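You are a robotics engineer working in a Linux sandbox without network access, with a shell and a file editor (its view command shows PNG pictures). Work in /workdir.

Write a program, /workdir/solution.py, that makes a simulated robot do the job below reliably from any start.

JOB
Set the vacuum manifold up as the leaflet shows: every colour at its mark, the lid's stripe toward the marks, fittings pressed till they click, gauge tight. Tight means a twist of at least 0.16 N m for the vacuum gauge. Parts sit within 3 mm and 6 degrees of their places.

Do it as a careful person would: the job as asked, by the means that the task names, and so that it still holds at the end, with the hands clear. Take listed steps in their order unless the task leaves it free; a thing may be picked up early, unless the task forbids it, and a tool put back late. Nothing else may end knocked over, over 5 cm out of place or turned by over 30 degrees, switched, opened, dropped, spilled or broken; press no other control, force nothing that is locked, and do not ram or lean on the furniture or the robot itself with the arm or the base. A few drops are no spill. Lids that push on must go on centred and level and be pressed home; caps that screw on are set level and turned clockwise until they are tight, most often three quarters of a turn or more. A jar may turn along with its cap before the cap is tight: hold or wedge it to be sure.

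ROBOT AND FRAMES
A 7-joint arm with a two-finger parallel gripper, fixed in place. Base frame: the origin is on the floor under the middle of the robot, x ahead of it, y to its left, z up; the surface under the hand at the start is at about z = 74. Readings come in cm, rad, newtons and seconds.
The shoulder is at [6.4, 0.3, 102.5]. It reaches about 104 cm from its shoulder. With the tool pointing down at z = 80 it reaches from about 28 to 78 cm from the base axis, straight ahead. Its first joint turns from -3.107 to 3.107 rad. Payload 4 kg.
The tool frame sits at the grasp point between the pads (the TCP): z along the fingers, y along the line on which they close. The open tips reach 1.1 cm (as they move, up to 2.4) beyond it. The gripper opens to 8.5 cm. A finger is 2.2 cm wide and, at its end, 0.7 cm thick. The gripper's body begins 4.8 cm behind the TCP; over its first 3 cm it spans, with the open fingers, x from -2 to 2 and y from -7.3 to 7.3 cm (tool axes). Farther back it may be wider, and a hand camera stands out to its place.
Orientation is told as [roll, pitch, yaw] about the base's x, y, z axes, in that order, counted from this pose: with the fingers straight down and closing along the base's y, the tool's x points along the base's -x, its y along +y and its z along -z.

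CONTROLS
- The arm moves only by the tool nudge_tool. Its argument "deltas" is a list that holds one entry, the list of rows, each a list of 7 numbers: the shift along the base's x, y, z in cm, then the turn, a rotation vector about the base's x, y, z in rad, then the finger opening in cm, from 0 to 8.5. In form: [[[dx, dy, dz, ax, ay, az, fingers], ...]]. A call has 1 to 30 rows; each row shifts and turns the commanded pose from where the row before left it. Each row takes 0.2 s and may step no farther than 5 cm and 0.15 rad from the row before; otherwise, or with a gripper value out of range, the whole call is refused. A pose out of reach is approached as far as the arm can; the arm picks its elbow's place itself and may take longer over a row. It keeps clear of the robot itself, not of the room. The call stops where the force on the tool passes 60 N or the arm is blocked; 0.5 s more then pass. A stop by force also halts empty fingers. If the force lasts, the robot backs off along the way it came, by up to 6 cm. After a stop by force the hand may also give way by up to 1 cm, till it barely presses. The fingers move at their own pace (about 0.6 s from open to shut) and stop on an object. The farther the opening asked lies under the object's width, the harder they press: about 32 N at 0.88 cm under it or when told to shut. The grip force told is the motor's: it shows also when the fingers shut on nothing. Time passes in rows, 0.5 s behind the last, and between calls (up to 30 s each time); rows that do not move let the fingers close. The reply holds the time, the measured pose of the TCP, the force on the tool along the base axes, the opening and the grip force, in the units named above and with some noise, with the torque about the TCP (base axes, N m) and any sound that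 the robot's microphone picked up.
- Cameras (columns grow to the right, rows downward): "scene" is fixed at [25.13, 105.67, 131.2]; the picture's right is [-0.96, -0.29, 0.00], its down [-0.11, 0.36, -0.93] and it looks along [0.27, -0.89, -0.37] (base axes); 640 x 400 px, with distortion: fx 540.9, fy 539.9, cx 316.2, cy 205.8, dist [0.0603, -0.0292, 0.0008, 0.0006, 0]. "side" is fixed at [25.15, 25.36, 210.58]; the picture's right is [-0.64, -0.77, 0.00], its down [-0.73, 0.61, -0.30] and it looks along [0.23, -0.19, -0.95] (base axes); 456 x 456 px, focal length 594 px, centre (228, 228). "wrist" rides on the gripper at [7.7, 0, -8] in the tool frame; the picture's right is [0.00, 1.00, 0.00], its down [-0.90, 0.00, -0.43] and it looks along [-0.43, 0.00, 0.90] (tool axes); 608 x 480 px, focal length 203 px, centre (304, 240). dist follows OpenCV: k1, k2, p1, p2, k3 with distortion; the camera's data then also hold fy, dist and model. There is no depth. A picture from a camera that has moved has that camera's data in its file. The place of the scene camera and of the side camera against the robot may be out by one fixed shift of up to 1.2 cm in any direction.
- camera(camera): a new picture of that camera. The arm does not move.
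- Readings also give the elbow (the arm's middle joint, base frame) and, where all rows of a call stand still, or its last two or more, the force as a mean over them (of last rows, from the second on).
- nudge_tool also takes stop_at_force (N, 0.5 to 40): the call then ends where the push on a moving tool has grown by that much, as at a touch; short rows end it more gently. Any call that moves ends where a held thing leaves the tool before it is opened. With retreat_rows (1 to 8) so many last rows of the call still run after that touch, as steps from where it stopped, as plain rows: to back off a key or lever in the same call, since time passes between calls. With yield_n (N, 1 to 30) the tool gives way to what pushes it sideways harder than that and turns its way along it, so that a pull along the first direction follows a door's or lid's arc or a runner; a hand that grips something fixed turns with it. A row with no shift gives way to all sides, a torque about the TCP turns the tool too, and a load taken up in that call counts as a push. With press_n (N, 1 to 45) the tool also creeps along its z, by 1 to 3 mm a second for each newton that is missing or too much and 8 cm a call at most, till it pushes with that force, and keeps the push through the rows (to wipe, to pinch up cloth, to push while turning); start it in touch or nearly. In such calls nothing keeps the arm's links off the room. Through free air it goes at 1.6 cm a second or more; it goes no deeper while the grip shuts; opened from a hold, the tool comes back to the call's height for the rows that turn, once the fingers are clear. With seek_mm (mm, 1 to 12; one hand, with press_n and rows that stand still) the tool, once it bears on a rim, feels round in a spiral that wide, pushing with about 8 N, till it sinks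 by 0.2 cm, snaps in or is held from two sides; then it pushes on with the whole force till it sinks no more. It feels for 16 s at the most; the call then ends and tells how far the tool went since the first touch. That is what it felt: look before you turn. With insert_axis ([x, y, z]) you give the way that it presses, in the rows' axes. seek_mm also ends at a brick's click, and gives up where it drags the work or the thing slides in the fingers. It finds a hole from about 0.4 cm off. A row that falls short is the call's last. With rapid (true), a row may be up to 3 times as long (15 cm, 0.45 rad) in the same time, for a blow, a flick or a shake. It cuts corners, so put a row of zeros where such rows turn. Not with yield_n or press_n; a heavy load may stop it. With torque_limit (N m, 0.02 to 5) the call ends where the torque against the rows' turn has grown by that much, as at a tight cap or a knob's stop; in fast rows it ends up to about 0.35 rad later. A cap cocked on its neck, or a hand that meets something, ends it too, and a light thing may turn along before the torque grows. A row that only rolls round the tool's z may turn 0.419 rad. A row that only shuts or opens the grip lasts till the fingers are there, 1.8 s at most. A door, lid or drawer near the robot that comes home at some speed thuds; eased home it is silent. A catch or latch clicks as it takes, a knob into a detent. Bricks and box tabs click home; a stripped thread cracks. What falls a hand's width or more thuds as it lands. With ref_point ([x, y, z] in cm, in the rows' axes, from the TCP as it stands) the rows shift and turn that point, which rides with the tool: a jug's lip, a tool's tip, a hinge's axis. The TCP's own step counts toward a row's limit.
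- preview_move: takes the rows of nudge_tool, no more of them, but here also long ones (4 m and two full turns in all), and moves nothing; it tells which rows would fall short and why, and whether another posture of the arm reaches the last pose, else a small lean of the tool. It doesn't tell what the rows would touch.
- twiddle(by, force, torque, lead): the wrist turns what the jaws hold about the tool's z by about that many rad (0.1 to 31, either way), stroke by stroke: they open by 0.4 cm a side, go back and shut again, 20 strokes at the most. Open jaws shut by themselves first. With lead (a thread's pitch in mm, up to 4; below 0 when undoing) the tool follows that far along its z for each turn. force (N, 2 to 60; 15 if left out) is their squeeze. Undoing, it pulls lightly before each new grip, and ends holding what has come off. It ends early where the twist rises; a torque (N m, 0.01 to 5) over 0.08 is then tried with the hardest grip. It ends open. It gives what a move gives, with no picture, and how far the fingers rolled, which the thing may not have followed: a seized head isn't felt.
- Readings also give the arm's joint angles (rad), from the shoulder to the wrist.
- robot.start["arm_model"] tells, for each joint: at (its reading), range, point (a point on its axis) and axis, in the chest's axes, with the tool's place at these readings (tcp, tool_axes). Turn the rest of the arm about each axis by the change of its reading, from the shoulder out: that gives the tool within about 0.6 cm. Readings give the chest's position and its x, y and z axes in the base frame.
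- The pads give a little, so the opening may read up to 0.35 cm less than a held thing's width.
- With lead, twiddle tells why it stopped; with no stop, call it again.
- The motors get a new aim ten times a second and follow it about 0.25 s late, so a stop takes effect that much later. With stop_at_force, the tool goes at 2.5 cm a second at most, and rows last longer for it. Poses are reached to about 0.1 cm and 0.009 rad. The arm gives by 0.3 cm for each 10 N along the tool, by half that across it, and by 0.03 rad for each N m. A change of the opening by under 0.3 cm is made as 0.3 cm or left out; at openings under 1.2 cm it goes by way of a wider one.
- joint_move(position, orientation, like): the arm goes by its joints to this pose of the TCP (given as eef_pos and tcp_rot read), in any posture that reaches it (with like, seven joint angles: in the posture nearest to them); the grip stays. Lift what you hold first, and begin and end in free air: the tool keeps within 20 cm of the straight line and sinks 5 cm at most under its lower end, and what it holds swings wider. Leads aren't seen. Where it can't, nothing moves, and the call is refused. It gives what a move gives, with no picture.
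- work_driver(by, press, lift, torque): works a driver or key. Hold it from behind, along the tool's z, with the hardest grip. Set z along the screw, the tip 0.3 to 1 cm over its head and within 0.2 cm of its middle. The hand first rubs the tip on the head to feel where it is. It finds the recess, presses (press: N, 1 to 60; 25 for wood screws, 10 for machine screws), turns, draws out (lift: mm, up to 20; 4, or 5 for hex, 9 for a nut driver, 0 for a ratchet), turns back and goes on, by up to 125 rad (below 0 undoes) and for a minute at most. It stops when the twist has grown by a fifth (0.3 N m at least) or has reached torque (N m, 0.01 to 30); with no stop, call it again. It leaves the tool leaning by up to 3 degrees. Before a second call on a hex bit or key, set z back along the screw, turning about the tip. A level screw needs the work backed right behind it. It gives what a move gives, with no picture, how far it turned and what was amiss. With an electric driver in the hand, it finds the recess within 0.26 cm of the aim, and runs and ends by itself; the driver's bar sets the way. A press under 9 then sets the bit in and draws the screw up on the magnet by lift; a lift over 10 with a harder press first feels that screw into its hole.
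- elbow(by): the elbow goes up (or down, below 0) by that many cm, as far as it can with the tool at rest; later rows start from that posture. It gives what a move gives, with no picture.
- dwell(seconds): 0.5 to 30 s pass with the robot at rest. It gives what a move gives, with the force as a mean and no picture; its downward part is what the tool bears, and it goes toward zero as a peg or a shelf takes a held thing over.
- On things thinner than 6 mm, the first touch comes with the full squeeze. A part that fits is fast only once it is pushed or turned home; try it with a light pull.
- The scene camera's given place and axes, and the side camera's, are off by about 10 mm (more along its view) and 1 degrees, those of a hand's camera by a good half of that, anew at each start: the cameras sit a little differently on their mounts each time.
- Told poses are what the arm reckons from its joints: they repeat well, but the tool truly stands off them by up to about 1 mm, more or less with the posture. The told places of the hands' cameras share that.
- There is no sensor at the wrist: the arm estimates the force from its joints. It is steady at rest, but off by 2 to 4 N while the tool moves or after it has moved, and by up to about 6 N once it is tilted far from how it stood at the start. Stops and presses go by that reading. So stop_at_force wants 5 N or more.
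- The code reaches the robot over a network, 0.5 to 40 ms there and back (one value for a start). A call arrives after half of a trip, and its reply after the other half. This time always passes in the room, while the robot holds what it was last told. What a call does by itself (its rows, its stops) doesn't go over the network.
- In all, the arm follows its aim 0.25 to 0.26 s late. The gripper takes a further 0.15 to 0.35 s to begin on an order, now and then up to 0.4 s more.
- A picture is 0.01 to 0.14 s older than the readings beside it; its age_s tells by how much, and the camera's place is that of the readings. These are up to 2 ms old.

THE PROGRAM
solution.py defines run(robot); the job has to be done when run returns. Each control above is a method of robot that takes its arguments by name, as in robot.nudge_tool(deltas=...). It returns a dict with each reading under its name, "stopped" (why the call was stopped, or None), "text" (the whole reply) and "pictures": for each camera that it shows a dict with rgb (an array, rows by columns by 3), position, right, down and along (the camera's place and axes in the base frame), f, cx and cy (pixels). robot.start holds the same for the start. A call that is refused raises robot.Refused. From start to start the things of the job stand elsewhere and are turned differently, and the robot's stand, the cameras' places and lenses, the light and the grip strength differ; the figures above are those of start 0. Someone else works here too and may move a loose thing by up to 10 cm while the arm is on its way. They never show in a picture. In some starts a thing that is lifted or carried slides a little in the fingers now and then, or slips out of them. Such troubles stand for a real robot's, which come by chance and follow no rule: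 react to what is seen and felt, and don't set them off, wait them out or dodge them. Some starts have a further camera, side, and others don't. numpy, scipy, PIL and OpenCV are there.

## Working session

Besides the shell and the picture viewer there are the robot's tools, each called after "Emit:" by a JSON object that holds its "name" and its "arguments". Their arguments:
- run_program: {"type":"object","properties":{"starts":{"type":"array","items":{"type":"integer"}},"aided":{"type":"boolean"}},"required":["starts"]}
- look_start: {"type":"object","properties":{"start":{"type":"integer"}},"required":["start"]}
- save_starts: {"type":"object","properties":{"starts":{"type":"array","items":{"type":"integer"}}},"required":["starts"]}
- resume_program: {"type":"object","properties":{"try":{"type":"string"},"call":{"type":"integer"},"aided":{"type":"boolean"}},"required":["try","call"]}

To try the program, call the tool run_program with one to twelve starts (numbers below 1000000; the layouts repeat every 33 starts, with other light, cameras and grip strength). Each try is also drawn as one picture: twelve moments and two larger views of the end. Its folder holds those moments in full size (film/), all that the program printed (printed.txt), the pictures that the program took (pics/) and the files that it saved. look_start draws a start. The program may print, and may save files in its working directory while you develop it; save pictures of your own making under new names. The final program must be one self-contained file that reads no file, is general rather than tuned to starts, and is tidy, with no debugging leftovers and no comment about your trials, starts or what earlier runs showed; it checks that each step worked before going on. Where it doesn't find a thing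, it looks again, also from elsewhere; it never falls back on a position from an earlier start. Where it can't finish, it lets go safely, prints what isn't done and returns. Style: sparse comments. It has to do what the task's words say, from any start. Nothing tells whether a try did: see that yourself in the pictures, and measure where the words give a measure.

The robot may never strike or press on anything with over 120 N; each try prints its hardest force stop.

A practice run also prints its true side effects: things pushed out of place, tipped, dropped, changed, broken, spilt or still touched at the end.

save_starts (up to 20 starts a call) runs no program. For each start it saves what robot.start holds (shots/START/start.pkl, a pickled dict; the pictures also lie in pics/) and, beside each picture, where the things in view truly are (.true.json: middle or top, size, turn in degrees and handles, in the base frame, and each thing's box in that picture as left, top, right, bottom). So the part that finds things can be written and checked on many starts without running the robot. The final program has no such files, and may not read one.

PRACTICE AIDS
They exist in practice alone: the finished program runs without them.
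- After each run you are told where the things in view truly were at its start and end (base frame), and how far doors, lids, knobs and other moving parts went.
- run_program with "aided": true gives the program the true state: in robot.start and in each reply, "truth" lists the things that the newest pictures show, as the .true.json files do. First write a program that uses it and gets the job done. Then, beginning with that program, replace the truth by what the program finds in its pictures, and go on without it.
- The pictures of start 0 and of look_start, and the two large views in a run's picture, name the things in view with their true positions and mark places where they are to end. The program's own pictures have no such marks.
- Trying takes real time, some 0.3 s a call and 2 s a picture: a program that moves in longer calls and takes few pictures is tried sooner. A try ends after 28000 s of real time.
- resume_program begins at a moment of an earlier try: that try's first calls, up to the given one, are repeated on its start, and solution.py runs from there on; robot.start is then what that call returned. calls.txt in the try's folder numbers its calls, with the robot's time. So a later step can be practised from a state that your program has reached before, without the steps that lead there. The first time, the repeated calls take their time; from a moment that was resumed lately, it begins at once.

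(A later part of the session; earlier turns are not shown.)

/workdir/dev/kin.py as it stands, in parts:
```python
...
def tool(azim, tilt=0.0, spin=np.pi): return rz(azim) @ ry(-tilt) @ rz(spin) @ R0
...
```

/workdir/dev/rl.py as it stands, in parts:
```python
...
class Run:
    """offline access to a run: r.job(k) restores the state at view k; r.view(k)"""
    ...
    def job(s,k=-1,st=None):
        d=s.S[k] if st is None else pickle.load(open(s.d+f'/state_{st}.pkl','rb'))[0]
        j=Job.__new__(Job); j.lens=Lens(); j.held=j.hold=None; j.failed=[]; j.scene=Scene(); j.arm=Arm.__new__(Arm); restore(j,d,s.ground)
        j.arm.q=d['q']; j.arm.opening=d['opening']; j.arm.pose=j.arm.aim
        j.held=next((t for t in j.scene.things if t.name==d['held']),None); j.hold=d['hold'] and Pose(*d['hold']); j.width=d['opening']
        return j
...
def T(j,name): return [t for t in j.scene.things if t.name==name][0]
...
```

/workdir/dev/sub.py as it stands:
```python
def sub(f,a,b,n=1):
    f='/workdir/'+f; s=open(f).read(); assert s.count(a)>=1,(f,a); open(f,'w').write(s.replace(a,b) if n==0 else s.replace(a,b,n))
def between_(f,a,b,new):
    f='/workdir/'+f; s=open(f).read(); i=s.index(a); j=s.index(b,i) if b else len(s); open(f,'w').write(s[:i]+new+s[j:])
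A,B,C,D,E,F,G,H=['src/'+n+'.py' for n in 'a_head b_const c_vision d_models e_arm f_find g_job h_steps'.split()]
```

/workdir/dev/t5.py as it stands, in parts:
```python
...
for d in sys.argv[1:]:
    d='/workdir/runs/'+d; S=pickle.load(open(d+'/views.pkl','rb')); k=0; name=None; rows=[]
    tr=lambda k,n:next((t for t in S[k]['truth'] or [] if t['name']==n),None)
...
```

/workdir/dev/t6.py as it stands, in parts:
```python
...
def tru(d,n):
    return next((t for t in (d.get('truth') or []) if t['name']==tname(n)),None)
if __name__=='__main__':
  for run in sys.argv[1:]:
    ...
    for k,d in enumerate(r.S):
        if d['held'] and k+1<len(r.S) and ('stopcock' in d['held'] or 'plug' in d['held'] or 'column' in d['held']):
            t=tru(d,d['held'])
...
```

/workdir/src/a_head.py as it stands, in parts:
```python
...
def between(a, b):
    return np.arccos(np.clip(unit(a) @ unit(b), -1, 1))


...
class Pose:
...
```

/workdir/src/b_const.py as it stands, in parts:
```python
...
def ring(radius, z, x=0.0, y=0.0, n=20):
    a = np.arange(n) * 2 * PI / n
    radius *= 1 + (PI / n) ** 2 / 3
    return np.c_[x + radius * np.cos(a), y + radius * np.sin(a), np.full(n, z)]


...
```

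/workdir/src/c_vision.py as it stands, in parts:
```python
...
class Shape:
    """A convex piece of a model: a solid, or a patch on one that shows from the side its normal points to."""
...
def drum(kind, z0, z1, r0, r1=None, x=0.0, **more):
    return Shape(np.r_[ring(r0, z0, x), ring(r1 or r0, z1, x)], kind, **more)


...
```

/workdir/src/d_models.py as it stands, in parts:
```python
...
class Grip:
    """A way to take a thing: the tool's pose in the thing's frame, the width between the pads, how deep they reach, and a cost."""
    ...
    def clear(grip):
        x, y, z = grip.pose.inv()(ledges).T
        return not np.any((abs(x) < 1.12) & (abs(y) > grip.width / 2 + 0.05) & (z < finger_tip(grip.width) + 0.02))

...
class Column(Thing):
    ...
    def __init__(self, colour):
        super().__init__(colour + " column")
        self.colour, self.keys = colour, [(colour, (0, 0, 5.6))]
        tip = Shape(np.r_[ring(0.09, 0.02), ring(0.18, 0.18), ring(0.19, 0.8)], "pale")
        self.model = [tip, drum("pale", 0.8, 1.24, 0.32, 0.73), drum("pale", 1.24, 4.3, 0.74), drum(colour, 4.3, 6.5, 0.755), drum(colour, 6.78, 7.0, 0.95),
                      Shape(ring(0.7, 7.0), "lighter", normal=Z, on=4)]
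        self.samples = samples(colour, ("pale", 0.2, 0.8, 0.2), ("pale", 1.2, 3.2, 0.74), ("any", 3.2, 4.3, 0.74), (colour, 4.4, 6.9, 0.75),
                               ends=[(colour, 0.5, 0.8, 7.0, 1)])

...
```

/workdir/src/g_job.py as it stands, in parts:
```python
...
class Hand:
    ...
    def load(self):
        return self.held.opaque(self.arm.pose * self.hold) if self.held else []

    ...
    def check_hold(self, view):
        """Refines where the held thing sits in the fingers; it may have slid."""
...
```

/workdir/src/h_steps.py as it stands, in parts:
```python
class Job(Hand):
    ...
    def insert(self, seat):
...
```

View /workdir/v/a.png

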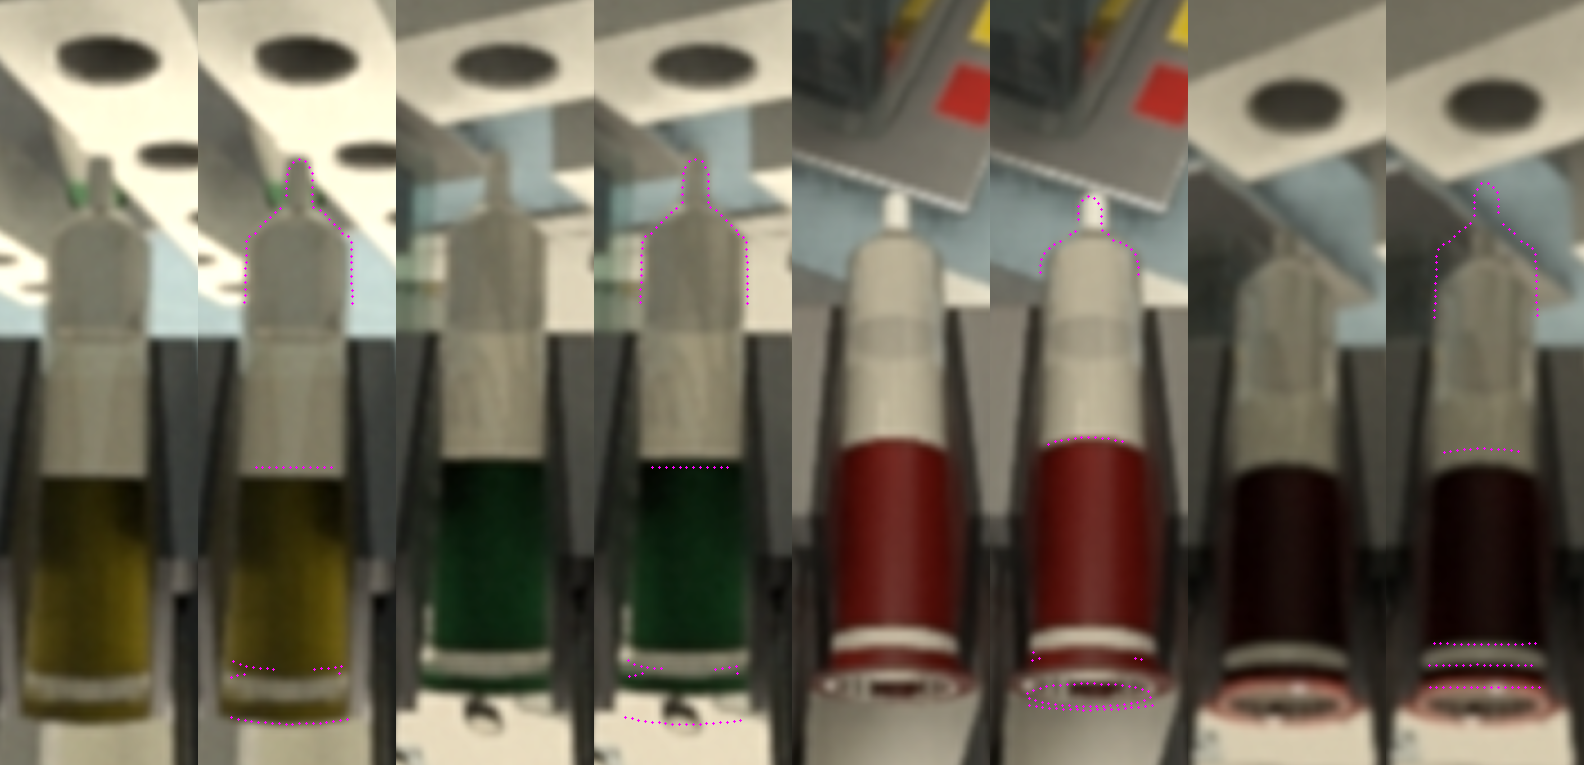

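```bash
cd /workdir; sed -n '1020,1200p' runs/032_start4/log.txt | grep -v "  look\|refit [lp][ia][dr]\|searched \['green column'\]\|sight\|  tank" | cut -c1-170; cd dev;  python3 rl.py 032_start4 4 3 65 'green column' 208:207 209:207 210:207 211:207
```

```text
1412  2374   tap [-0.09 -0.17  0.88] tilt [0.1 0.4] F [-0.4  0.8  0.2] True
1415  2379   tap [-0.01  0.05  0.88] tilt [0.1 0.4] F [0.3 0.3 0.4] True
1418  2383   tap [-0.13 -0.02  0.87] tilt [0.1 0.4] F [-0.1  0.1  0.1] True
1421  2387   tap [ 0.11 -0.1   0.9 ] tilt [0.1 0.4] F [0.2 0.6 0. ] True
1424  2391   tap [0.23 0.16 0.84] tilt [0.1 0.4] F [-0.8  0.2  1.2] True
1427  2394   tap [0.04 0.18 0.86] tilt [0.1 0.4] F [-0.6  0.6  1.2] True
1430  2400   tap [-0.29 -0.21  0.08] tilt [-0.2  0.2] F [-0.6 -0.1  0. ] True
1431  2402   push 15 {} {'stopped': None}
1431  2402   pressed 15 [-0.37 -0.25  0.07] tilt [-0.6 -0. ] F [-2.8 -0.4 14.1]
1432  2404   push 24 {} {'stopped': None}
1432  2404   pressed 24 [-0.57 -0.36  0.06] tilt [-1.1 -0.2] F [-2.9  0.4 24.4]
1433  2406   push 30 {} {'stopped': None}
1433  2406   pressed 30 [-0.73 -0.43  0.05] tilt [-1.5 -0.3] F [-2.1  0.6 29.8]
1434  2408   push 36 {} {'stopped': None}
1434  2408   pressed 36 [-0.98 -0.43  0.01] tilt [-2.  -0.4] F [-0.9  0.9 35.8]
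1435  2410   push 44 {} {'stopped': None}
1435  2410   pressed 44 [-1.13 -0.56 -0.9 ] tilt [-2.2 -0.6] F [ 1.5  1.5 38.9]
1436  2412   push 3.1 {} {'stopped': None}
1436  2412   eased [-0.43 -0.14 -0.9 ] tilt [-0.8  0.3] F [ 2.8 -0.1  2.8]
1437  2413   HEARD thud
1440  2416 red column trouble 0.8
1445  2420   refit red column 0.00 344 [-0.16  0.06  0.1 ]
1445  2420   searched ['red column', 'green column'] missing ['green column']
1449  2428   refit red column 0.68 298 [ 0.08  0.08 -0.02]
1449  2428   at [71.74 30.66 75.15] [-0.55 -0.83 -0.09] yaw -36.5 merit 0.68 seat [61.25 16.61 87.87]
1449  2428   grip cost 1.36 open 2.60 lean 7 [1.02 1.71 5.05] axis [-0.98  0.    0.21] tried 1
1453  2456   last look 0.46 117 aside 0.07, all 0.62 [ 0.01 -0.   -0.1 ]
1456  2460   at grip [-0.02 -0.08 -0.08] [ 0.5 -0.5  0.1] None
1457  2461   shut 1.40 of 1.50 31.5 [ 0.8 -0.9  0.5] None
1460  2463   hold firm 0.34 85 [-0.06  0.01 -0.   -0.   -0.   -0.   -0.    0.    0.  ] slid 0.46 [-0.08  0.05 -0.   -0.   -0.04 -0.01 -0.    0.    0.  ]
1468  2479 red column trouble 1.0
1474  2493   refit red column 0.72 345 [ 0.05  0.06 -0.05]
1474  2493   at [44.82  9.67 74.81] [0.27 0.96 0.  ] yaw 164.5 merit 0.72 seat [61.25 16.61 87.87]
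1474  2493   grip cost 0.91 open 2.60 lean 55 [0.87 1.43 5.21] axis [-0.57  0.   -0.82] tried 1
1479  2505   last look 0.75 135 aside 0.05, all 0.72 [-0.01 -0.01 -0.01]
1482  2508   at grip [-0.04  0.   -0.01] [1.7 1.8 0.2] None
1483  2509   shut 1.44 of 1.50 31.4 [1.6 2.2 1.3] None
1486  2511   hold firm 0.41 77 [-0.01  0.03  0.   -0.    0.    0.    0.    0.    0.  ] slid 0.53 [-0.05  0.03  0.15 -0.    0.01  0.    0.    0.    0.  ]
1488  2516   hold firm 0.33 77 [ 0.    0.04 -0.   -0.    0.    0.   -0.    0.   -0.  ] slid 0.28 [-0.01  0.01  0.03 -0.    0.05  0.    0.    0.    0.  ]
1488  2516   hover error [-0.28  0.15 -1.35  0.01 -0.    0.  ]
1490  2517   hold firm 0.36 82 [-0.    0.01  0.    0.    0.   -0.   -0.    0.   -0.  ] slid 0.35 [-0.   -0.01  0.15  0.01  0.   -0.   -0.   -0.    0.  ]
1490  2517   hover error [ 0.08 -0.04  0.16  0.   -0.01  0.  ]
1492  2519   over [0.07 0.02 3.49] tilt [ 0.1 -0.1] F [-0.7  0.1 -0.4]
1493  2521   lowered [-0.06  0.01  1.45] tilt [-0.2  0.2] F [-1.6  1.4  0.9] False
1495  2524   down [-0.07  0.01  0.54] tilt [-0.2 -0.1] F [-2.7  0.8  2.7] True
1499  2528 red column trouble 1.2
1507  2547   refit red column 0.69 316 [-0.08 -0.05 -0.54]
1507  2547   at [53.68 26.78 75.4 ] [-0.03  0.08  1.  ] yaw 120.2 merit 0.69 seat [61.25 16.61 87.87]
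1507  2547   grip cost 0.00 open 3.00 lean 5 [0.   0.   7.84] axis [ 0.  0. -1.] tried 1
1511  2552   last look 0.71 83 aside 0.20, all 0.70 [0.12 0.09 0.01]
1514  2555   at grip [ 0.04 -0.03 -0.01] [-0.3  0.6 -0.9] None
1515  2557   shut 1.78 of 1.90 32.0 [-0.3  0.6 -0.8] None
1518  2559   hold firm 0.49 94 [ 0.04  0.07  0.   -0.02 -0.02 -0.    0.    0.   -0.  ] slid 0.34 [-0.08  0.04  0.07 -0.02 -0.15 -0.    0.    0.    0.  ]
1521  2568   hold firm 0.44 95 [-0.01  0.    0.   -0.    0.   -0.    0.    0.    0.  ] slid 0.44 [-0.   -0.    0.05 -0.01  0.   -0.    0.   -0.    0.  ]
1521  2568   hover error [-0.02  0.12 -1.07  0.01 -0.   -0.  ]
1523  2570   over [ 0.02 -0.06  1.24] tilt [0.2 0. ] F [-0.8  1.5 -0.8]
1524  2572   tap [ 0.06 -0.02  0.8 ] tilt [0.3 0. ] F [-1.   1.3 -0.1] True
1527  2576   tap [-0.11  0.01  0.79] tilt [0.3 0. ] F [-1.1  1.   0. ] True
1530  2580   tap [ 0.26 -0.11  0.79] tilt [0.3 0. ] F [-2.2  1.5 -1. ] True
1533  2584   tap [0.03 0.09 0.8 ] tilt [0.3 0. ] F [-1.7  0.7  0.8] True
1536  2588   tap [-0.01 -0.09  0.8 ] tilt [0.3 0. ] F [-1.8  0.3  0.2] True
1539  2594   tap [-0.27  0.06  0.02] tilt [0.2 0. ] F [-0.1  0.7 -0.9] True
1540  2596   push 15 {} {'stopped': None}
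1540  2596   pressed 15 [-0.39  0.04  0.01] tilt [-0.3 -0.1] F [-1.4 -0.6 14. ]
1541  2598   push 24 {} {'stopped': None}
1541  2598   pressed 24 [-0.73  0.06 -0.04] tilt [-1. -0.] F [-2.4 -1.1 23.9]
1542  2600   push 30 {} {'stopped': None}
1542  2600   pressed 30 [-0.95  0.01 -0.03] tilt [-1.5 -0.1] F [-0.9 -1.1 30.2]
1543  2602   push 36 {} {'stopped': None}
1543  2602   pressed 36 [-1.19 -0.06 -0.09] tilt [-2.1 -0.4] F [-0.5 -0.7 36.1]
1544  2604   push 44 {} {'stopped': None}
1544  2604   pressed 44 [-1.31  0.07 -1.02] tilt [-2.2 -0.2] F [ 0.1 -0.2 39.6]
1545  2606   push 3 {} {'stopped': None}
1545  2606   eased [-0.45  0.08 -0.99] tilt [-0.4 -0. ] F [2.5 1.8 2.8]
1549  2610 red column trouble 1.4
1554  2614   refit red column 0.00 342 [-0.11 -0.01  0.08]
1554  2614   searched ['red column', 'green column'] missing ['green column']
1561  2626   SETBACK no place to look from
1562  2626 red column trouble 2.6
1568  2638   SETBACK no place to look from
1569  2638 green column trouble 2.6
1579  2647   refit green column 0.26 374 [ 0.04  0.08 -0.04]
1589  2654   refit green column 0.25 378 [-0.04 -0.01  0.18]
1599  2662   refit green column 0.26 315 [-0.01  0.08 -0.1 ]
1619  2690   refit green column 0.57 294 [-0.09 -0.06 -0.05]
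1619  2690   at [61.08 35.27 75.33] [0.24 0.19 0.95] yaw -1.4 merit 0.57 seat [61.15  9.94 87.87]
1619  2690   hindered by []
1619  2690   SETBACK no grip
1621  2692 green column trouble 3.8
1625  2695   refit green column 0.54 294 [ 0.02 -0.02  0.06]
1625  2695   at [61.07 35.25 75.39] [0.24 0.19 0.95] yaw -1.5 merit 0.54 seat [61.15  9.94 87.87]
1625  2695   hindered by []
1625  2695   SETBACK no grip
1627  2698 red column trouble 3.8
1631  2707   refit red column 0.60 372 [-0.16  0.13  0.15]
1631  2707   at [64.95 17.17 75.88] [ 0.8  -0.58 -0.15] yaw 63.8 merit 0.60 seat [61.24 16.54 87.87]
1631  2707   grip cost 2.15 open 2.20 lean 34 [-1.96  0.95  4.53] axis [-0.93 -0.   -0.37] tried 1
1635  2717   last look 0.57 80 aside 0.05, all 0.55 [-0.    0.01  0.01]
1638  2720   at grip [-0.07  0.05 -0.02] [-0.8  0.9  0.4] None
1639  2722   shut 1.47 of 1.50 31.2 [-0.9  0.5  0.3] None
1642  2725   hold firm 0.52 66 [ 0.02  0.01  0.    0.    0.   -0.   -0.    0.   -0.  ] slid 0.55 [-0.15  0.02 -0.07  0.    0.11 -0.01  0.    0.    0.  ]
1645  2738   hold firm 0.35 66 [ 0.02  0.01  0.    0.    0.   -0.   -0.    0.   -0.  ] slid 0.39 [-0.17  0.02  0.13  0.    0.09 -0.   -0.    0.    0.  ]
1645  2738   hover error [-0.1   0.08 -1.15  0.    0.    0.  ]
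1647  2740   over [ 0.01 -0.04  3.5 ] tilt [-0.1  0.3] F [-1.1  2.3 -0.3]
1648  2743   lowered [-0.05 -0.09  2.  ] tilt [-0.3  0.1] F [-0.1  0.1 -1.5] True
1649  2763   push 6 {'seek_mm': 2.0} {'stopped': None, 'the tool went since the first touch': [-0.29, 0.03, -0.06]}
1649  2763   sought [-0.29  0.09  0.59] tilt [-0.7 -1.4] F [1.8 0.8 7.2]
1651  2765   down [-0.3   0.07  0.59] tilt [-0.6 -1. ] F [2.  0.6 0.9] True
1655  2770 red column trouble 4.0
```

View /workdir/v/a.png

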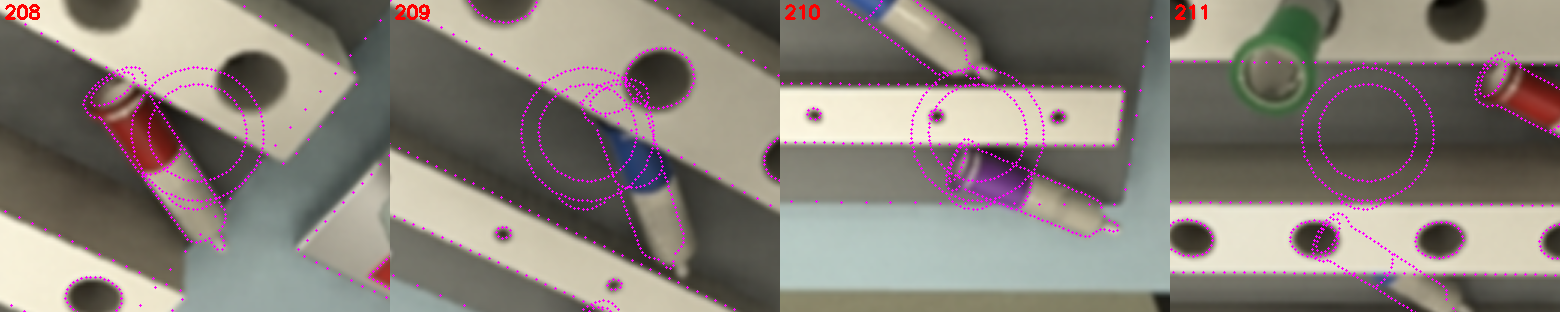

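```bash
cd /workdir/dev; cat > t7.py <<'E'
"""in-hand fits against the truth"""
from t6 import *
import io,contextlib,lib
def episodes():
    if os.path.exists('/tmp/ep.pkl'): return pickle.load(open('/tmp/ep.pkl','rb'))
    out=[]
    for d in sorted(glob.glob('/workdir/runs/03[2-9]*')+glob.glob('/workdir/runs/0[4-9]*')):
        run=os.path.basename(d)
        if not os.path.exists(d+'/views.pkl') or run[:3] in('033','034'): continue
        r=Run(run); cur=None
        for k,s in enumerate(r.S):
            n=s['held']
            if n and n.split()[-1] in('stopcock','plug','column') and tru(s,n):
                if not cur or cur['name']!=n or cur['ks'][-1]!=k-1:
                    cur=dict(run=run,name=n,ks=[],hold=s['hold'],truth=[],width=s['opening']); out.append(cur)
                cur['ks'].append(k); cur['truth'].append(tru(s,n))
    pickle.dump(out,open('/tmp/ep.pkl','wb')); return out
RUNS={};VIEWS={}
def view(run,k):
    if run not in RUNS: RUNS[run]=Run(run)
    if (run,k) not in VIEWS:
        v=RUNS[run].view(k); 
        if len(VIEWS)>25: VIEWS.clear()
        VIEWS[run,k]=v
    return VIEWS[run,k]
def replay(e,show=False):
    view(e['run'],e['ks'][0]); j=RUNS[e['run']].job(e['ks'][0]); th=j.held=T(j,e['name']); j.hold=Pose(*e['hold']); j.grip=Grip(Z,Z,X,1,1,0)
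    j.width=1.9 if isinstance(th,Column) and e['width']>1.65 else th.width
    rows=[]
    for k,t in zip(e['ks'],e['truth']):
        v=view(e['run'],k); j.arm.pose=v.tool; j.arm.opening=v.opening
        with contextlib.redirect_stdout(io.StringIO()):
            try: j.check_hold(v)
            except Setback: break
        p=v.tool*j.hold; c=p({Stopcock:(.29,0,1.6)}.get(type(th),(0,0,th.length/2)))
        rows.append((np.degrees(between(p.R[:,2],Z)),t['tilt'],*((np.array(t['centre'])-c)@v.tool.R)))
    return np.array(rows).reshape(-1,5)
def lean(e): h=Pose(*e['hold']); return np.degrees(between(h.R[:,2],-Z))*np.sign(h.R[0,2])
def top(e): return 'column' in e['name'] and e['width']>1.65
def table(es):
    A=[]
    for e in es:
        R=replay(e); A.append(R[-1]) if len(R) else 0
        print(e['run'][4:],e['ks'][0],e['name'],'%+.0f'%lean(e),' | '.join('%.0f/%.0f %+.2f %+.2f'%(a,b,x,z) for a,b,x,y,z in R[:3]))
    summary(A)
def summary(A,*lab):
    A=np.array(A); print(*lab,'tilt diff rms %.1f'%np.sqrt(np.mean((A[:,0]-A[:,1])**2)),'mean',A[:,2:].mean(0),'sd',A[:,2:].std(0))
def quick(es,*lab): summary([R[-1] for R in map(replay,es) if len(R)],*lab)
if __name__=='__main__':
    E=episodes(); sel={'top':top,'col':lambda e:'column' in e['name'] and not top(e),'sto':lambda e:'stopcock' in e['name'],'plug':lambda e:e['name']=='plug'}
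    for a in sys.argv[1:]: table([e for e in E if sel[a](e)])
E
cat > /tmp/a.py <<'E'
import sys; sys.path.insert(0,'/workdir/dev')
from t7 import *
E=episodes(); tops=[e for e in E if top(e)]; cols=[e for e in E if 'column' in e['name'] and not top(e)]
init=Column.__init__
def variant(z0,z1,wb,ring_r,wl=1):
    def f(self,colour):
        init(self,colour); m=self.model
        m[2]=drum("pale",1.24,z0,0.74,weight=wb); m[3]=drum(colour,z0,z1,0.755,weight=wl); m[1].weight=m[0].weight=wb; m[5]=Shape(ring(ring_r,7.0),"lighter",normal=Z,on=4)
    Column.__init__=f
for v in [(4.3,6.5,1,.7),(4.42,6.6,1,.77),(4.42,6.6,.3,.77),(4.42,6.6,.01,.77),(4.36,6.6,.01,.77),(4.5,6.6,.01,.77)]:
    variant(*v); quick(tops,'top',v); quick(cols,'col',v)
E
time python3 /tmp/a.py
```

```text
top (4.3, 6.5, 1, 0.7) tilt diff rms 2.9 mean [ 0.17 -0.   -0.04] sd [0.06 0.07 0.06]
col (4.3, 6.5, 1, 0.7) tilt diff rms 5.4 mean [ 0.04 -0.01 -0.09] sd [0.11 0.07 0.13]
top (4.42, 6.6, 1, 0.77) tilt diff rms 0.9 mean [ 0.05 -0.   -0.04] sd [0.04 0.07 0.06]
col (4.42, 6.6, 1, 0.77) tilt diff rms 3.2 mean [ 0.02 -0.   -0.08] sd [0.1  0.06 0.1 ]
top (4.42, 6.6, 0.3, 0.77) tilt diff rms 0.8 mean [ 0.05 -0.01 -0.04] sd [0.04 0.07 0.06]
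col (4.42, 6.6, 0.3, 0.77) tilt diff rms 4.8 mean [ 0.   -0.01 -0.11] sd [0.12 0.05 0.11]
top (4.42, 6.6, 0.01, 0.77) tilt diff rms 0.8 mean [ 0.05 -0.02 -0.04] sd [0.04 0.07 0.06]
col (4.42, 6.6, 0.01, 0.77) tilt diff rms 5.2 mean [-0.   -0.01 -0.12] sd [0.12 0.05 0.11]
top (4.36, 6.6, 0.01, 0.77) tilt diff rms 1.4 mean [ 0.09 -0.02 -0.03] sd [0.05 0.07 0.06]
col (4.36, 6.6, 0.01, 0.77) tilt diff rms 5.4 mean [ 0.01 -0.01 -0.13] sd [0.13 0.05 0.12]
top (4.5, 6.6, 0.01, 0.77) tilt diff rms 0.7 mean [-0.01 -0.03 -0.05] sd [0.04 0.07 0.06]
col (4.5, 6.6, 0.01, 0.77) tilt diff rms 5.5 mean [-0.04 -0.01 -0.09] sd [0.12 0.05 0.12]
real	0m35.426s
user	0m35.422s
sys	0m0.552s
```

```bash
cd /workdir/dev; python3 - <<'E'
from sub import *
sub(D,'''drum("pale", 1.24, 4.3, 0.74), drum(colour, 4.3, 6.5, 0.755), drum(colour, 6.78, 7.0, 0.95),
                      Shape(ring(0.7, 7.0), "lighter", normal=Z, on=4)]''','''drum("pale", 1.24, 4.46, 0.74), drum(colour, 4.46, 6.6, 0.755), drum(colour, 6.8, 7.0, 0.95),
                      Shape(ring(0.77, 7.0), "lighter", normal=Z, on=4)]''')
sub(D,'("any", 3.2, 4.3, 0.74), (colour, 4.4, 6.9, 0.75)','("any", 3.2, 4.4, 0.74), (colour, 4.5, 6.9, 0.75)')
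E
python3 t7.py col sto plug
```

```text
start12 178 red column +60 104/105 +0.01 -0.12 | 1/2 -0.02 -0.16
start12 193 green column +45 88/88 +0.13 -0.21 | 1/1 +0.13 -0.12
start12 254 yellow column -35 91/88 +0.03 -0.19 | 0/3 +0.06 -0.18
start12 303 yellow column +53 88/88 +0.09 -0.04 | 0/0 -0.06 -0.05
start12 313 red column -91 100/99 +0.10 -0.10
start12 317 red column -25 90/88 -0.02 -0.03 | 9/14 -0.16 -0.14 | 4/10 -0.15 -0.16
start12 334 red column -25 91/88 +0.08 -0.16 | 9/14 -0.05 -0.22 | 1/5 -0.04 -0.28
start15 189 red column -35 88/88 +0.16 -0.15 | 2/3 +0.11 -0.13
start15 196 yellow column -35 87/87 -0.06 +0.14 | 4/1 -0.18 -0.01 | 4/1 -0.20 +0.02
start15 274 green column -35 89/88 +0.07 -0.03 | 2/4 -0.06 +0.01 | 0/4 -0.06 +0.01
start2 148 red column +68 88/88 -0.02 -0.00 | 1/0 -0.04 +0.04
start2 158 green column -25 88/88 +0.10 -0.12 | 0/0 +0.01 -0.11
start22 387 yellow column -25 89/88 +0.08 -0.08 | 0/1 -0.04 -0.08
start22 530 red column +45 88/88 -0.06 +0.05 | 0/0 +0.01 +0.00 | 0/0 +0.04 +0.03
start4 187 green column +89 88/86 +0.11 -0.09
start4 206 green column +45 88/88 +0.19 -0.22 | 1/1 +0.16 -0.22
start4 309 red column -35 90/88 +0.05 -0.15 | 1/4 +0.03 -0.08
start4 321 red column -102 97/88 -0.13 -0.05
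start4 325 red column -35 90/88 -0.06 -0.01 | 0/2 -0.06 -0.05 | 1/2 +0.09 -0.07
start4 365 red column -68 98/97 +0.02 -0.02 | 0/1 +0.02 -0.07
start4 372 red column -25 90/88 -0.00 -0.09 | 6/11 +0.03 -0.22 | 6/11 -0.07 -0.23
start9 190 red column -25 88/88 +0.15 -0.15
start9 197 yellow column -45 88/88 +0.09 +0.00 | 0/0 +0.07 -0.07 | 2/10 +0.26 -0.07
start9 212 green column -45 90/88 +0.01 -0.00 | 2/2 -0.02 +0.02 | 7/7 -0.03 +0.04
start9 230 red column -25 89/88 -0.02 -0.07 | 10/12 -0.04 -0.02
tilt diff rms 3.3 mean [ 0.02 -0.01 -0.09] sd [0.1  0.07 0.08]
start12 84 blue stopcock +60 89/90 +0.03 +0.02 | 0/1 +0.07 -0.01
start12 96 green stopcock -25 91/94 +0.08 -0.16 | 0/1 +0.14 -0.08
start12 113 red stopcock +60 88/91 -0.10 +0.01 | 0/3 -0.05 -0.02
start12 151 yellow stopcock -25 89/91 +0.08 -0.07
start12 169 yellow stopcock +68 90/92 +0.01 +0.02 | 0/1 -0.05 -0.02
start15 127 red stopcock -25 91/90 +0.08 +0.03 | 0/2 +0.03 +0.02 | 0/2 +0.09 +0.03
start15 137 yellow stopcock +45 92/91 -0.01 +0.09 | 0/1 +0.09 +0.09
start15 166 blue stopcock -25 90/90 +0.06 -0.13 | 0/1 +0.08 -0.05
start15 180 green stopcock +0 0/0 +0.06 +0.11 | 0/0 +0.07 +0.04
start2 81 yellow stopcock +89 92/90 -0.03 -0.16 | 0/2 -0.07 -0.02
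start2 110 red stopcock -35 91/90 +0.07 +0.02 | 0/1 +0.04 -0.07 | 0/1 +0.07 -0.03
start2 120 green stopcock -135 90/89 +0.04 -0.25
start2 124 green stopcock +60 91/90 -0.06 +0.01 | 0/1 -0.05 +0.02
start2 133 blue stopcock +89 91/89 -0.02 -0.12 | 0/2 -0.02 -0.06
start22 93 yellow stopcock +89 92/92 +0.00 -0.02 | 0/1 -0.07 +0.14 | 0/1 -0.04 +0.10
start22 165 red stopcock +53 91/90 +0.06 +0.02 | 0/1 -0.03 -0.05
start22 177 green stopcock -25 90/90 +0.02 -0.07 | 0/1 +0.06 -0.06
start22 201 blue stopcock -35 91/90 +0.07 -0.04 | 0/0 -0.04 +0.10 | 0/1 -0.08 +0.08
start4 78 red stopcock -45 90/90 +0.08 +0.06 | 0/1 +0.05 +0.02
start4 159 green stopcock -35 90/90 -0.04 +0.03 | 0/1 +0.06 -0.02 | 0/1 +0.05 -0.04
start4 172 blue stopcock +45 89/90 +0.04 -0.06 | 0/1 -0.11 -0.03
start4 194 yellow stopcock -45 91/81 -0.12 +0.16 | 0/10 -0.06 +0.06
start9 78 blue stopcock +60 89/90 +0.04 +0.04 | 0/1 -0.10 +0.05
start9 112 yellow stopcock -45 90/90 +0.03 +0.08 | 0/1 +0.06 +0.07
start9 121 green stopcock +78 90/89 -0.00 -0.03
start9 128 red stopcock -35 90/90 +0.07 +0.00 | 0/1 +0.04 -0.02
start9 156 green stopcock -25 90/89 +0.05 -0.11 | 0/3 +0.03 +0.00 | 0/3 +0.10 -0.05
tilt diff rms 2.3 mean [ 0.02 -0.   -0.01] sd [0.07 0.06 0.07]
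start12 105 plug -16 88/90 +0.19 -0.04 | 1/2 -0.04 -0.16
start15 155 plug +53 85/90 -0.06 +0.11 | 0/4 +0.10 +0.11
start2 99 plug +53 86/90 +0.03 -0.14 | 0/4 +0.03 -0.00
start22 103 plug -0 64/90 +0.04 -0.08 | 0/26 +0.02 -0.03 | 0/26 +0.05 -0.06
start4 87 plug +89 86/90 +0.26 -0.27 | 3/4 +0.26 -0.35 | 0/8 +0.27 -0.30
start9 97 plug -35 95/90 +0.01 -0.11 | 0/6 +0.12 +0.00 | 0/6 +0.05 -0.06
tilt diff rms 11.4 mean [ 0.08 -0.02 -0.08] sd [0.09 0.07 0.13]
```

```bash
cd /workdir; grep -n "trouble\|HEARD\|SETBACK" runs/032_start12/log.txt | cut -c1-80 | sed -n '28,100p' | awk '{printf "%s; ", $0}' | sed -E 's/ +/ /g; s/trouble //g'; echo; grep -n "held thing left" runs/032_start*/log.txt | cut -c1-80
```

```text
410: 517 918 red stopcock 0.4; 429: 542 946 red stopcock 0.6; 444: 560 971 HEARD snap; 450: 565 977 purple stopcock 0.2; 462: 588 1017 purple stopcock 0.4; 481: 613 1048 purple stopcock 0.6; 496: 633 1081 HEARD snap; 502: 638 1087 yellow stopcock 0.2; 512: 650 1130 yellow stopcock 0.4; 523: 662 1164 yellow stopcock 0.6; 551: 703 1230 yellow stopcock 0.8; 564: 720 1247 SETBACK stopped in row 5: the held thing left the tool; the com; 565: 722 1249 yellow stopcock 2.0; 602: 781 1335 yellow stopcock 2.2; 617: 799 1359 HEARD snap; 623: 804 1365 red column 0.2; 644: 835 1416 red column 0.4; 692: 899 1498 HEARD thud; 693: 902 1501 red column 0.6; 703: 911 1512 SETBACK no grip; 704: 913 1536 green column 0.2; 725: 939 1570 green column 0.4; 764:1002 1650 HEARD snap; 770:1007 1657 blue column 0.2; 790:1034 1691 blue column 0.4; 821:1084 1757 HEARD snap; 827:1089 1764 purple column 0.2; 851:1119 1808 purple column 0.4; 896:1187 1900 HEARD thud; 897:1190 1902 purple column 0.6; 931:1240 1984 purple column 0.8; 971:1295 2058 HEARD thud; 972:1296 2059 purple column 1.0; 988:1324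 2124 yellow column 0.2; 999:1350 2189 yellow column 0.4; 1018:1377 2224 yellow column 0.6; 1059:1424 2280 HEARD pop; 1062:1425 2281 HEARD snap; 1063:1426 2282 HEARD thud; 1064:1428 2284 yellow column 0.8; 1086:1461 2355 purple column 1.2; 1113:1493 2407 purple column 1.4; 1160:1556 2486 purple column 1.6; 1178:1583 2531 HEARD thud; 1179:1583 2531 SETBACK stopped in row 9: the held thing left the tool; the co; 1180:1587 2537 yellow column 1.0; 1197:1614 2598 yellow column 1.2; 1217:1642 2637 yellow column 1.4; 1244:1682 2684 HEARD snap; 1250:1687 2690 red column 1.8; 1263:1711 2750 red column 2.0; 1287:1740 2784 red column 2.2; 1331:1788 2846 HEARD thud; 1332:1789 2847 HEARD thud; 1333:1791 2849 red column 2.4; 1349:1818 2903 red column 2.6; 1373:1847 2938 red column 2.8; 1405:1889 2988 HEARD snap; 1411:1894 2994 purple column 2.8; 1476:2007 3147 SETBACK not found; 1477:2009 3153 purple column 5.0; 1555:2143 3345 SETBACK not found; 
runs/032_start12/log.txt:564: 720  1247   SETBACK stopped in row 5: the held thi
runs/032_start12/log.txt:1179:1583  2531   SETBACK stopped in row 9: the held th
runs/032_start22/log.txt:84: 128   361   SETBACK stopped in row 5: the held thin
runs/032_start22/log.txt:571: 741  1328   SETBACK stopped in row 6: the held thi
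runs/032_start9/log.txt:439: 576   952   SETBACK stopped in row 4: the held thin
runs/032_start9/log.txt:514: 693  1120   SETBACK stopped in row 16: the held thi
```

```bash
cd /workdir; F='  look\|refit [lp][ia][dr]\|sight\|  tank\|push \|  tap\|at grip'; sed -n '502,602p;644,703p' runs/032_start12/log.txt | grep -v "$F" | cut -c1-170; grep "tap" runs/032_start12/log.txt | awk '$1>840 && $1<900' | cut -c1-60
```

```text
 638  1087 yellow stopcock trouble 0.2
 643  1097   refit blue column 0.54 408 [-0.    0.08  0.17]
 643  1097   refit yellow stopcock 0.80 189 [-0.04 -0.01  0.1 ]
 643  1097   at [50.25 22.27 75.9 ] [-0.95 -0.31 -0.04] yaw -71.1 merit 0.80 seat [61.6  -2.09 85.35]
 643  1097   hindered by ['blue column']
 643  1097   shove ['yellow stopcock', 'blue column'] [48.42 18.72 77.69] [0.78 7.26 0.  ]
 648  1128   shoved [-0.14 -0.69  0.03] [0.7 0.5 0.1] stopped in row 15: the force on the tool changed by as much as was asked; the commanded pose now lies on the row's l
 650  1130 yellow stopcock trouble 0.4
 655  1134   refit blue column 0.20 405 [-0.08  0.16  0.21]
 655  1134   refit yellow stopcock 0.07 204 [-0.14  0.64  0.41]
 655  1134   searched ['blue column', 'yellow stopcock'] missing []
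 655  1134   at [51.21 28.11 75.77] [-0.99 -0.17  0.02] yaw -80.9 merit 0.66 seat [61.6  -2.09 85.35]
 655  1134   hindered by ['blue column']
 655  1134   shove ['yellow stopcock', 'blue column'] [49.32 24.78 77.69] [0.24 2.29 0.  ]
 660  1162   shoved [ 0.02  0.05 -0.06] [-1.5  1.1  0.4] None
 662  1164 yellow stopcock trouble 0.6
 667  1170   refit blue column 0.33 361 [ 0.06  0.27 -0.06]
 667  1170   refit yellow stopcock 0.19 154 [ 0.21  0.41 -0.75]
 667  1170   searched ['yellow stopcock'] missing ['yellow stopcock']
 687  1204   refit red column 0.68 190 [ 0.02  0.18 -0.32]
 687  1204   refit blue column 0.57 396 [0.01 0.03 0.08]
 687  1204   refit yellow stopcock 0.56 224 [ 0.02 -0.03  0.08]
 687  1204   at [51.52 29.85 75.68] [-0.98 -0.18  0.06] yaw -81.0 merit 0.56 seat [61.6  -2.09 85.35]
 687  1204   grip cost 4.17 open 3.35 lean 0 [-0.49  1.88  1.65] axis [-0.61  0.79 -0.06] tried 1
 691  1213   last look 0.55 74 aside 0.02, all 0.55 [ 0.    0.   -0.02]
 694  1218   shut 1.20 of 3.00 31.6 [2.9 0.8 6. ] None
 703  1230 yellow stopcock trouble 0.8
 708  1234   refit yellow stopcock 0.13 213 [ 0.9   0.08 -0.29]
 708  1234   searched ['yellow stopcock'] missing []
 708  1234   at [52.75 44.45 74.55] [-0.99 -0.13  0.  ] yaw -82.8 merit 0.79 seat [61.6  -2.09 85.35]
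 708  1234   grip cost 0.90 open 2.25 lean 65 [-0.66  1.41  4.3 ] axis [-0.42 -0.   -0.91] tried 1
 712  1239   last look 0.59 76 aside 0.03, all 0.73 [0.01 0.   0.01]
 716  1244   shut 1.04 of 1.15 31.8 [-0.8  1.3 -1. ] None
 719  1246   hold firm 0.42 35 [ 0.04 -0.01 -0.    0.    0.   -0.    0.   -0.   -0.  ] slid 0.44 [ 0.04 -0.01  0.    0.    0.01  0.   -0.   -0.   -0.  ]
 720  1247   SETBACK stopped in row 5: the held thing left the tool; the commanded pose is now the measured one
 722  1249 yellow stopcock trouble 2.0
 755  1301   refit yellow stopcock 0.81 236 [ 0.06 -0.1   0.15]
 755  1301   at [35.99 38.53 74.62] [ 0.87  0.5  -0.  ] yaw -60.0 merit 0.81 seat [61.6  -2.09 85.35]
 755  1301   grip cost 1.35 open 2.25 lean 22 [-0.94 -1.99  3.41] axis [ 0.93  0.   -0.37] tried 3
 759  1308   last look 0.58 71 aside 0.05, all 0.72 [ 0.    0.01 -0.02]
 763  1312   shut 1.04 of 1.15 31.8 [0.2 1.5 3.8] None
 766  1314   hold firm 0.46 30 [-0.04 -0.   -0.    0.   -0.    0.   -0.   -0.    0.  ] slid 0.44 [-0.04  0.    0.   -0.   -0.01 -0.   -0.01  0.    0.  ]
 768  1320   hold firm 0.47 30 [ 0.03  0.02  0.   -0.    0.   -0.    0.    0.   -0.  ] slid 0.50 [ 0.03  0.02 -0.   -0.    0.01 -0.   -0.01  0.   -0.  ]
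 768  1320   hover error [-0.05 -0.05 -1.08  0.   -0.   -0.  ]
 770  1322   over [-0.02  0.02  1.24] tilt [0.1 0.1] F [ 0.9  0.5 -1.6]
 781  1335 yellow stopcock trouble 2.2
 835  1416 red column trouble 0.4
 841  1422   refit red column 0.67 255 [-0.05 -0.22 -0.03]
 841  1422   at [52.28 12.72 75.31] [0.04 0.07 1.  ] yaw -21.4 merit 0.67 seat [62.08  1.04 87.72]
 841  1422   grip cost 0.00 open 3.00 lean 4 [0.   0.   7.84] axis [ 0.  0. -1.] tried 1
 845  1426   last look 0.58 84 aside 0.06, all 0.62 [-0.02 -0.01  0.01]
 849  1431   shut 1.84 of 1.90 31.6 [0.8 0.  3.1] None
 852  1433   hold firm 0.34 99 [ 0.05  0.    0.    0.02 -0.04  0.   -0.   -0.   -0.  ] slid 0.37 [ 0.11 -0.03  0.1   0.01 -0.08  0.    0.   -0.    0.  ]
 854  1436   hold firm 0.42 98 [-0.04 -0.03  0.   -0.01  0.02  0.    0.   -0.    0.  ] slid 0.44 [-0.06 -0.04  0.07 -0.01  0.05  0.   -0.   -0.    0.  ]
 854  1436   hover error [-0.14  0.16 -1.15  0.    0.02  0.  ]
 856  1437   hold firm 0.45 98 [-0.01 -0.01  0.   -0.    0.01  0.   -0.   -0.    0.  ] slid 0.46 [-0.01 -0.01  0.08 -0.    0.03  0.   -0.   -0.    0.  ]
 856  1437   hover error [-0.05 -0.01  0.01 -0.01  0.01  0.  ]
 858  1440   over [-0.05  0.1   1.25] tilt [-0.3  0.2] F [1.1 1.7 0.7]
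 893  1487   pressed 15 [-0.51 -0.16  0.08] tilt [-0.8  0.2] F [-0.6  0.7 14.2]
 894  1489   pressed 24 [-0.7  -0.15  0.05] tilt [-1.3  0.2] F [-1.2  0.1 24.1]
 895  1491   pressed 30 [-0.8  -0.1  -0.17] tilt [-1.7  0.1] F [ 0.   0.5 29.8]
 896  1493   pressed 36 [-0.99 -0.12 -0.63] tilt [-1.9  0.2] F [ 0.9  0.  32.8]
 897  1495   pressed 44 [-1.01 -0.22 -1.86] tilt [-2.1 -0.1] F [ 0.8  3.  38.2]
 898  1497   eased [-0.53 -0.05 -1.86] tilt [-1.   0.3] F [ 3.  -0.1  3.5]
 899  1498   HEARD thud
 902  1501 red column trouble 0.6
 907  1505   refit red column 0.00 334 [0.08 0.01 0.12]
 907  1505   searched ['red column'] missing []
 911  1512   refit red column 0.68 380 [-0.05 -0.01  0.29]
 911  1512   at [65.03  3.97 76.1 ] [ 0.98 -0.02 -0.19] yaw 162.1 merit 0.68 seat [62.01  1.15 87.72]
 911  1512   hindered by []
 911  1512   SETBACK no grip
 859  1442   tap [-0.03  0.06  0.88] tilt [-0.3  0.2] F [0.2
 862  1446   tap [-0.06 -0.05  0.85] tilt [-0.2  0.2] F [0.1
 865  1449   tap [0.2  0.11 0.86] tilt [-0.2  0.2] F [2.4 1.
 868  1453   tap [ 0.1  -0.04  0.87] tilt [-0.3  0.2] F [0.2
 871  1457   tap [-0.18 -0.03  0.88] tilt [-0.2  0.2] F [ 0.
 874  1461   tap [0.04 0.18 0.87] tilt [-0.3  0.2] F [1.1 1.
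 877  1465   tap [-0.17 -0.14  0.51] tilt [-0.3  0.2] F [-1.
 880  1469   tap [-0.03 -0.09  0.86] tilt [-0.3  0.2] F [2.6
 883  1473   tap [-0.14  0.11  0.85] tilt [-0.3  0.2] F [1.6
 886  1477   tap [ 0.2  -0.01  0.86] tilt [-0.3  0.2] F [1.2
 889  1481   tap [ 0.03 -0.22  0.87] tilt [-0.3  0.2] F [0.1
 892  1485   tap [-0.24 -0.1   0.09] tilt [-0.3  0.2] F [1.8
```

```bash
cd /workdir; F='  look\|refit [lp][ia][dr]\|sight\|  tank\|push \|at grip\|searched'; sed -n '1030,1064p;1160,1180p;1411,1440p' runs/032_start12/log.txt | grep -v "$F" | cut -c1-150; echo; sed -n '74,84p;555,571p' runs/032_start22/log.txt | grep -v "$F" | cut -c1-150;  echo; sed -n '428,439p;498,514p' runs/032_start9/log.txt | grep -v "$F" | cut -c1-150
```

```text
1393  2239   hold firm 0.42 100 [ 0.02  0.03  0.   -0.01 -0.02 -0.    0.    0.   -0.  ] slid 0.46 [ 0.01  0.01  0.12 -0.   -0.03 -0.    0.    0.    0.
1395  2241   hold firm 0.38 101 [-0.02 -0.01  0.    0.   -0.02 -0.    0.   -0.    0.  ] slid 0.31 [ 0.05 -0.02  0.06  0.01 -0.2   0.   -0.   -0.    0.
1395  2241   hover error [ 0.01 -0.3  -1.11 -0.02 -0.01  0.  ]
1397  2242   hold firm 0.39 100 [-0.   -0.01  0.   -0.   -0.   -0.    0.   -0.    0.  ] slid 0.34 [ 0.06 -0.02  0.08  0.01 -0.18  0.   -0.   -0.    0.
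1397  2242   hover error [-0.1  -0.05 -0.09 -0.   -0.   -0.  ]
1399  2244   over [0.   0.   1.15] tilt [ 0.3 -0.2] F [0.5 0.2 2.1]
1400  2245   tap [-0.   -0.01  0.96] tilt [ 0.3 -0.1] F [0.8 0.7 2.6] True
1403  2249   tap [-0.12  0.07  0.98] tilt [ 0.3 -0.1] F [-0.3  0.2  2.7] True
1406  2253   tap [ 0.1  -0.12  0.96] tilt [ 0.6 -0.4] F [-1.2  1.5  1.7] True
1409  2257   tap [0.03 0.13 0.96] tilt [0.4 0. ] F [-0.2  0.5  2.8] True
1412  2260   tap [ 0.19 -0.02  0.97] tilt [ 0.4 -0.6] F [0.  2.5 2.1] True
1415  2264   tap [-0.16 -0.08  0.95] tilt [ 0.  -0.3] F [-0.1  0.3  2. ] True
1418  2268   tap [-0.2   0.35  0.19] tilt [0.5 0.2] F [0.8 2.4 3.2] True
1419  2270   pressed 15 [-0.28  0.37  0.18] tilt [0.2 0.5] F [-1.   1.5 15.1]
1420  2272   pressed 24 [-0.56  0.11  0.1 ] tilt [-0.5  0.2] F [ 0.5  3.2 23.9]
1421  2274   pressed 30 [-0.69  0.02  0.06] tilt [-0.9  0.4] F [ 0.8  2.9 30.3]
1422  2276   pressed 36 [-0.65  0.18 -0.61] tilt [-0.8  0.7] F [-1.1 -0.8 33.4]
1423  2278   pressed 44 [-0.61  0.35 -2.51] tilt [-0.7  0.8] F [-2.9 -1.5 34.3]
1424  2280   HEARD pop
1424  2280   eased [-0.24  0.26 -2.44] tilt [0.2 0.3] F [ 4.3 -1.3  5.8]
1425  2281   HEARD snap
1426  2282   HEARD thud
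1428  2284 yellow column trouble 0.8
1556  2486 purple column trouble 1.6
1561  2492   refit purple column 0.00 346 [ 0.03 -0.03  0.24]
1572  2509   refit purple column 0.68 390 [0.06 0.02 0.06]
1572  2509   at [ 56.49 -27.41  74.61] [-0.96 -0.28  0.04] yaw -65.7 merit 0.68 seat [ 59.25 -14.95  87.72]
1572  2509   grip cost 3.30 open 8.11 lean 0 [1.07 0.37 3.67] axis [-0.26 -0.96 -0.04] tried 1
1576  2522   last look 0.54 125 aside 0.02, all 0.64 [-0.03 -0.01  0.01]
1580  2527   shut 6.96 of 7.01 31.7 [0.4 0.  1.2] None
1583  2531   HEARD thud
1583  2531   SETBACK stopped in row 9: the held thing left the tool; the commanded pose is now the measured one
1587  2537 yellow column trouble 1.0
1894  2994 purple column trouble 2.8

 115   343   refit rack 0.69 797 [ 0.03 -0.02  0.01]
 115   343   refit plug 0.51 78 [-0.1   0.01  0.1 ]
 115   343   at [ 50.09 -13.99  74.01] [ 0. -0.  1.] yaw 120.3 merit 0.69 seat [63.53 -2.5  75.32]
 115   343   grip cost 0.00 open 1.75 lean 0 [0.   0.   7.72] axis [ 0.  0. -1.] tried 1
 120   353   last look 0.81 381 aside 0.07, all 0.70 [-0.01  0.04  0.  ]
 124   358   shut 0.61 of 0.65 34.6 [-0.9  2.2 -1.5] None
 127   360   hold firm 0.75 352 [ 0.02  0.03 -0.   -0.   -0.   -0.01  0.    0.   -0.  ] slid 0.75 [ 0.03  0.02 -0.   -0.01 -0.   -0.01  0.    0.   -0.
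 128   361   SETBACK stopped in row 5: the held thing left the tool; the commanded pose is now the measured one
 720  1294   pressed 24 [ 0.07  0.43 -0.24] tilt [-1.  -0.2] F [-4.4  1.9 23.2]
 721  1296   eased [ 0.07  0.4  -0.24] tilt [-0.8 -0.2] F [2.6 2.  2.5]
 725  1301 MARK green stopcock True real 1493
 725  1301 blue stopcock trouble 0.2
 730  1309   refit blue stopcock 0.84 228 [0.13 0.01 0.1 ]
 730  1309   at [55.93 40.18 74.54] [ 0.74 -0.67  0.  ] yaw 47.5 merit 0.84 seat [63.67 -7.56 85.55]
 730  1309   grip cost 3.51 open 4.10 lean 0 [-0.82  1.7   1.78] axis [-0.61  0.79 -0.  ] tried 1
 734  1319   last look 0.70 75 aside 0.01, all 0.73 [ 0.   -0.01 -0.01]
 738  1324   shut 1.81 of 3.00 36.1 [ 1.3  0.4 -2.7] None
 741  1328   SETBACK stopped in row 6: the held thing left the tool; the commanded pose is now the measured one

 565   936   refit yellow column 0.71 229 [0.03 0.05 0.08]
 565   936   refit red stopcock 0.78 192 [0.04 0.02 0.11]
 565   936   at [42.65 32.7  75.77] [ 0.27 -0.96 -0.01] yaw 16.1 merit 0.78 seat [62.77 11.18 85.25]
 565   936   grip cost 3.44 open 4.37 lean 0 [-1.08  1.54  1.53] axis [0.26 0.97 0.01] tried 1
 569   944   last look 0.64 62 aside 0.02, all 0.71 [-0.    0.01 -0.01]
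 573   949   shut 3.25 of 3.27 32.4 [-0.1  0.9 -0.3] None
 576   952   SETBACK stopped in row 4: the held thing left the tool; the commanded pose is now the measured one
 671  1088   eased [-0.14 -0.05 -0.16] tilt [-1.1 -0.6] F [7.4 3.1 4.4]
 675  1092 MARK yellow stopcock True real 1328
 675  1092 green stopcock trouble 0.2
 680  1099   refit green stopcock 0.79 261 [0.   0.01 0.05]
 680  1099   at [47.52 24.83 75.79] [ 0.85 -0.53 -0.01] yaw 58.0 merit 0.79 seat [62.35  4.39 85.25]
 680  1099   grip cost 2.28 open 1.85 lean 19 [-1.48  1.73  3.4 ] axis [ 0.98  0.   -0.21] tried 1
 685  1110   last look 0.70 58 aside 0.08, all 0.76 [ 0.01 -0.   -0.02]
 689  1114   shut 1.05 of 1.15 32.9 [-0.3  1.2  1.7] None
 692  1116   hold firm 0.42 33 [ 0.05  0.01  0.    0.    0.    0.    0.02  0.   -0.  ] slid 0.42 [ 0.08 -0.01  0.01  0.   -0.    0.    0.01 -0.   -0. 
 693  1120   HEARD thud
 693  1120   SETBACK stopped in row 16: the held thing left the tool; the commanded pose is now the measured one
```

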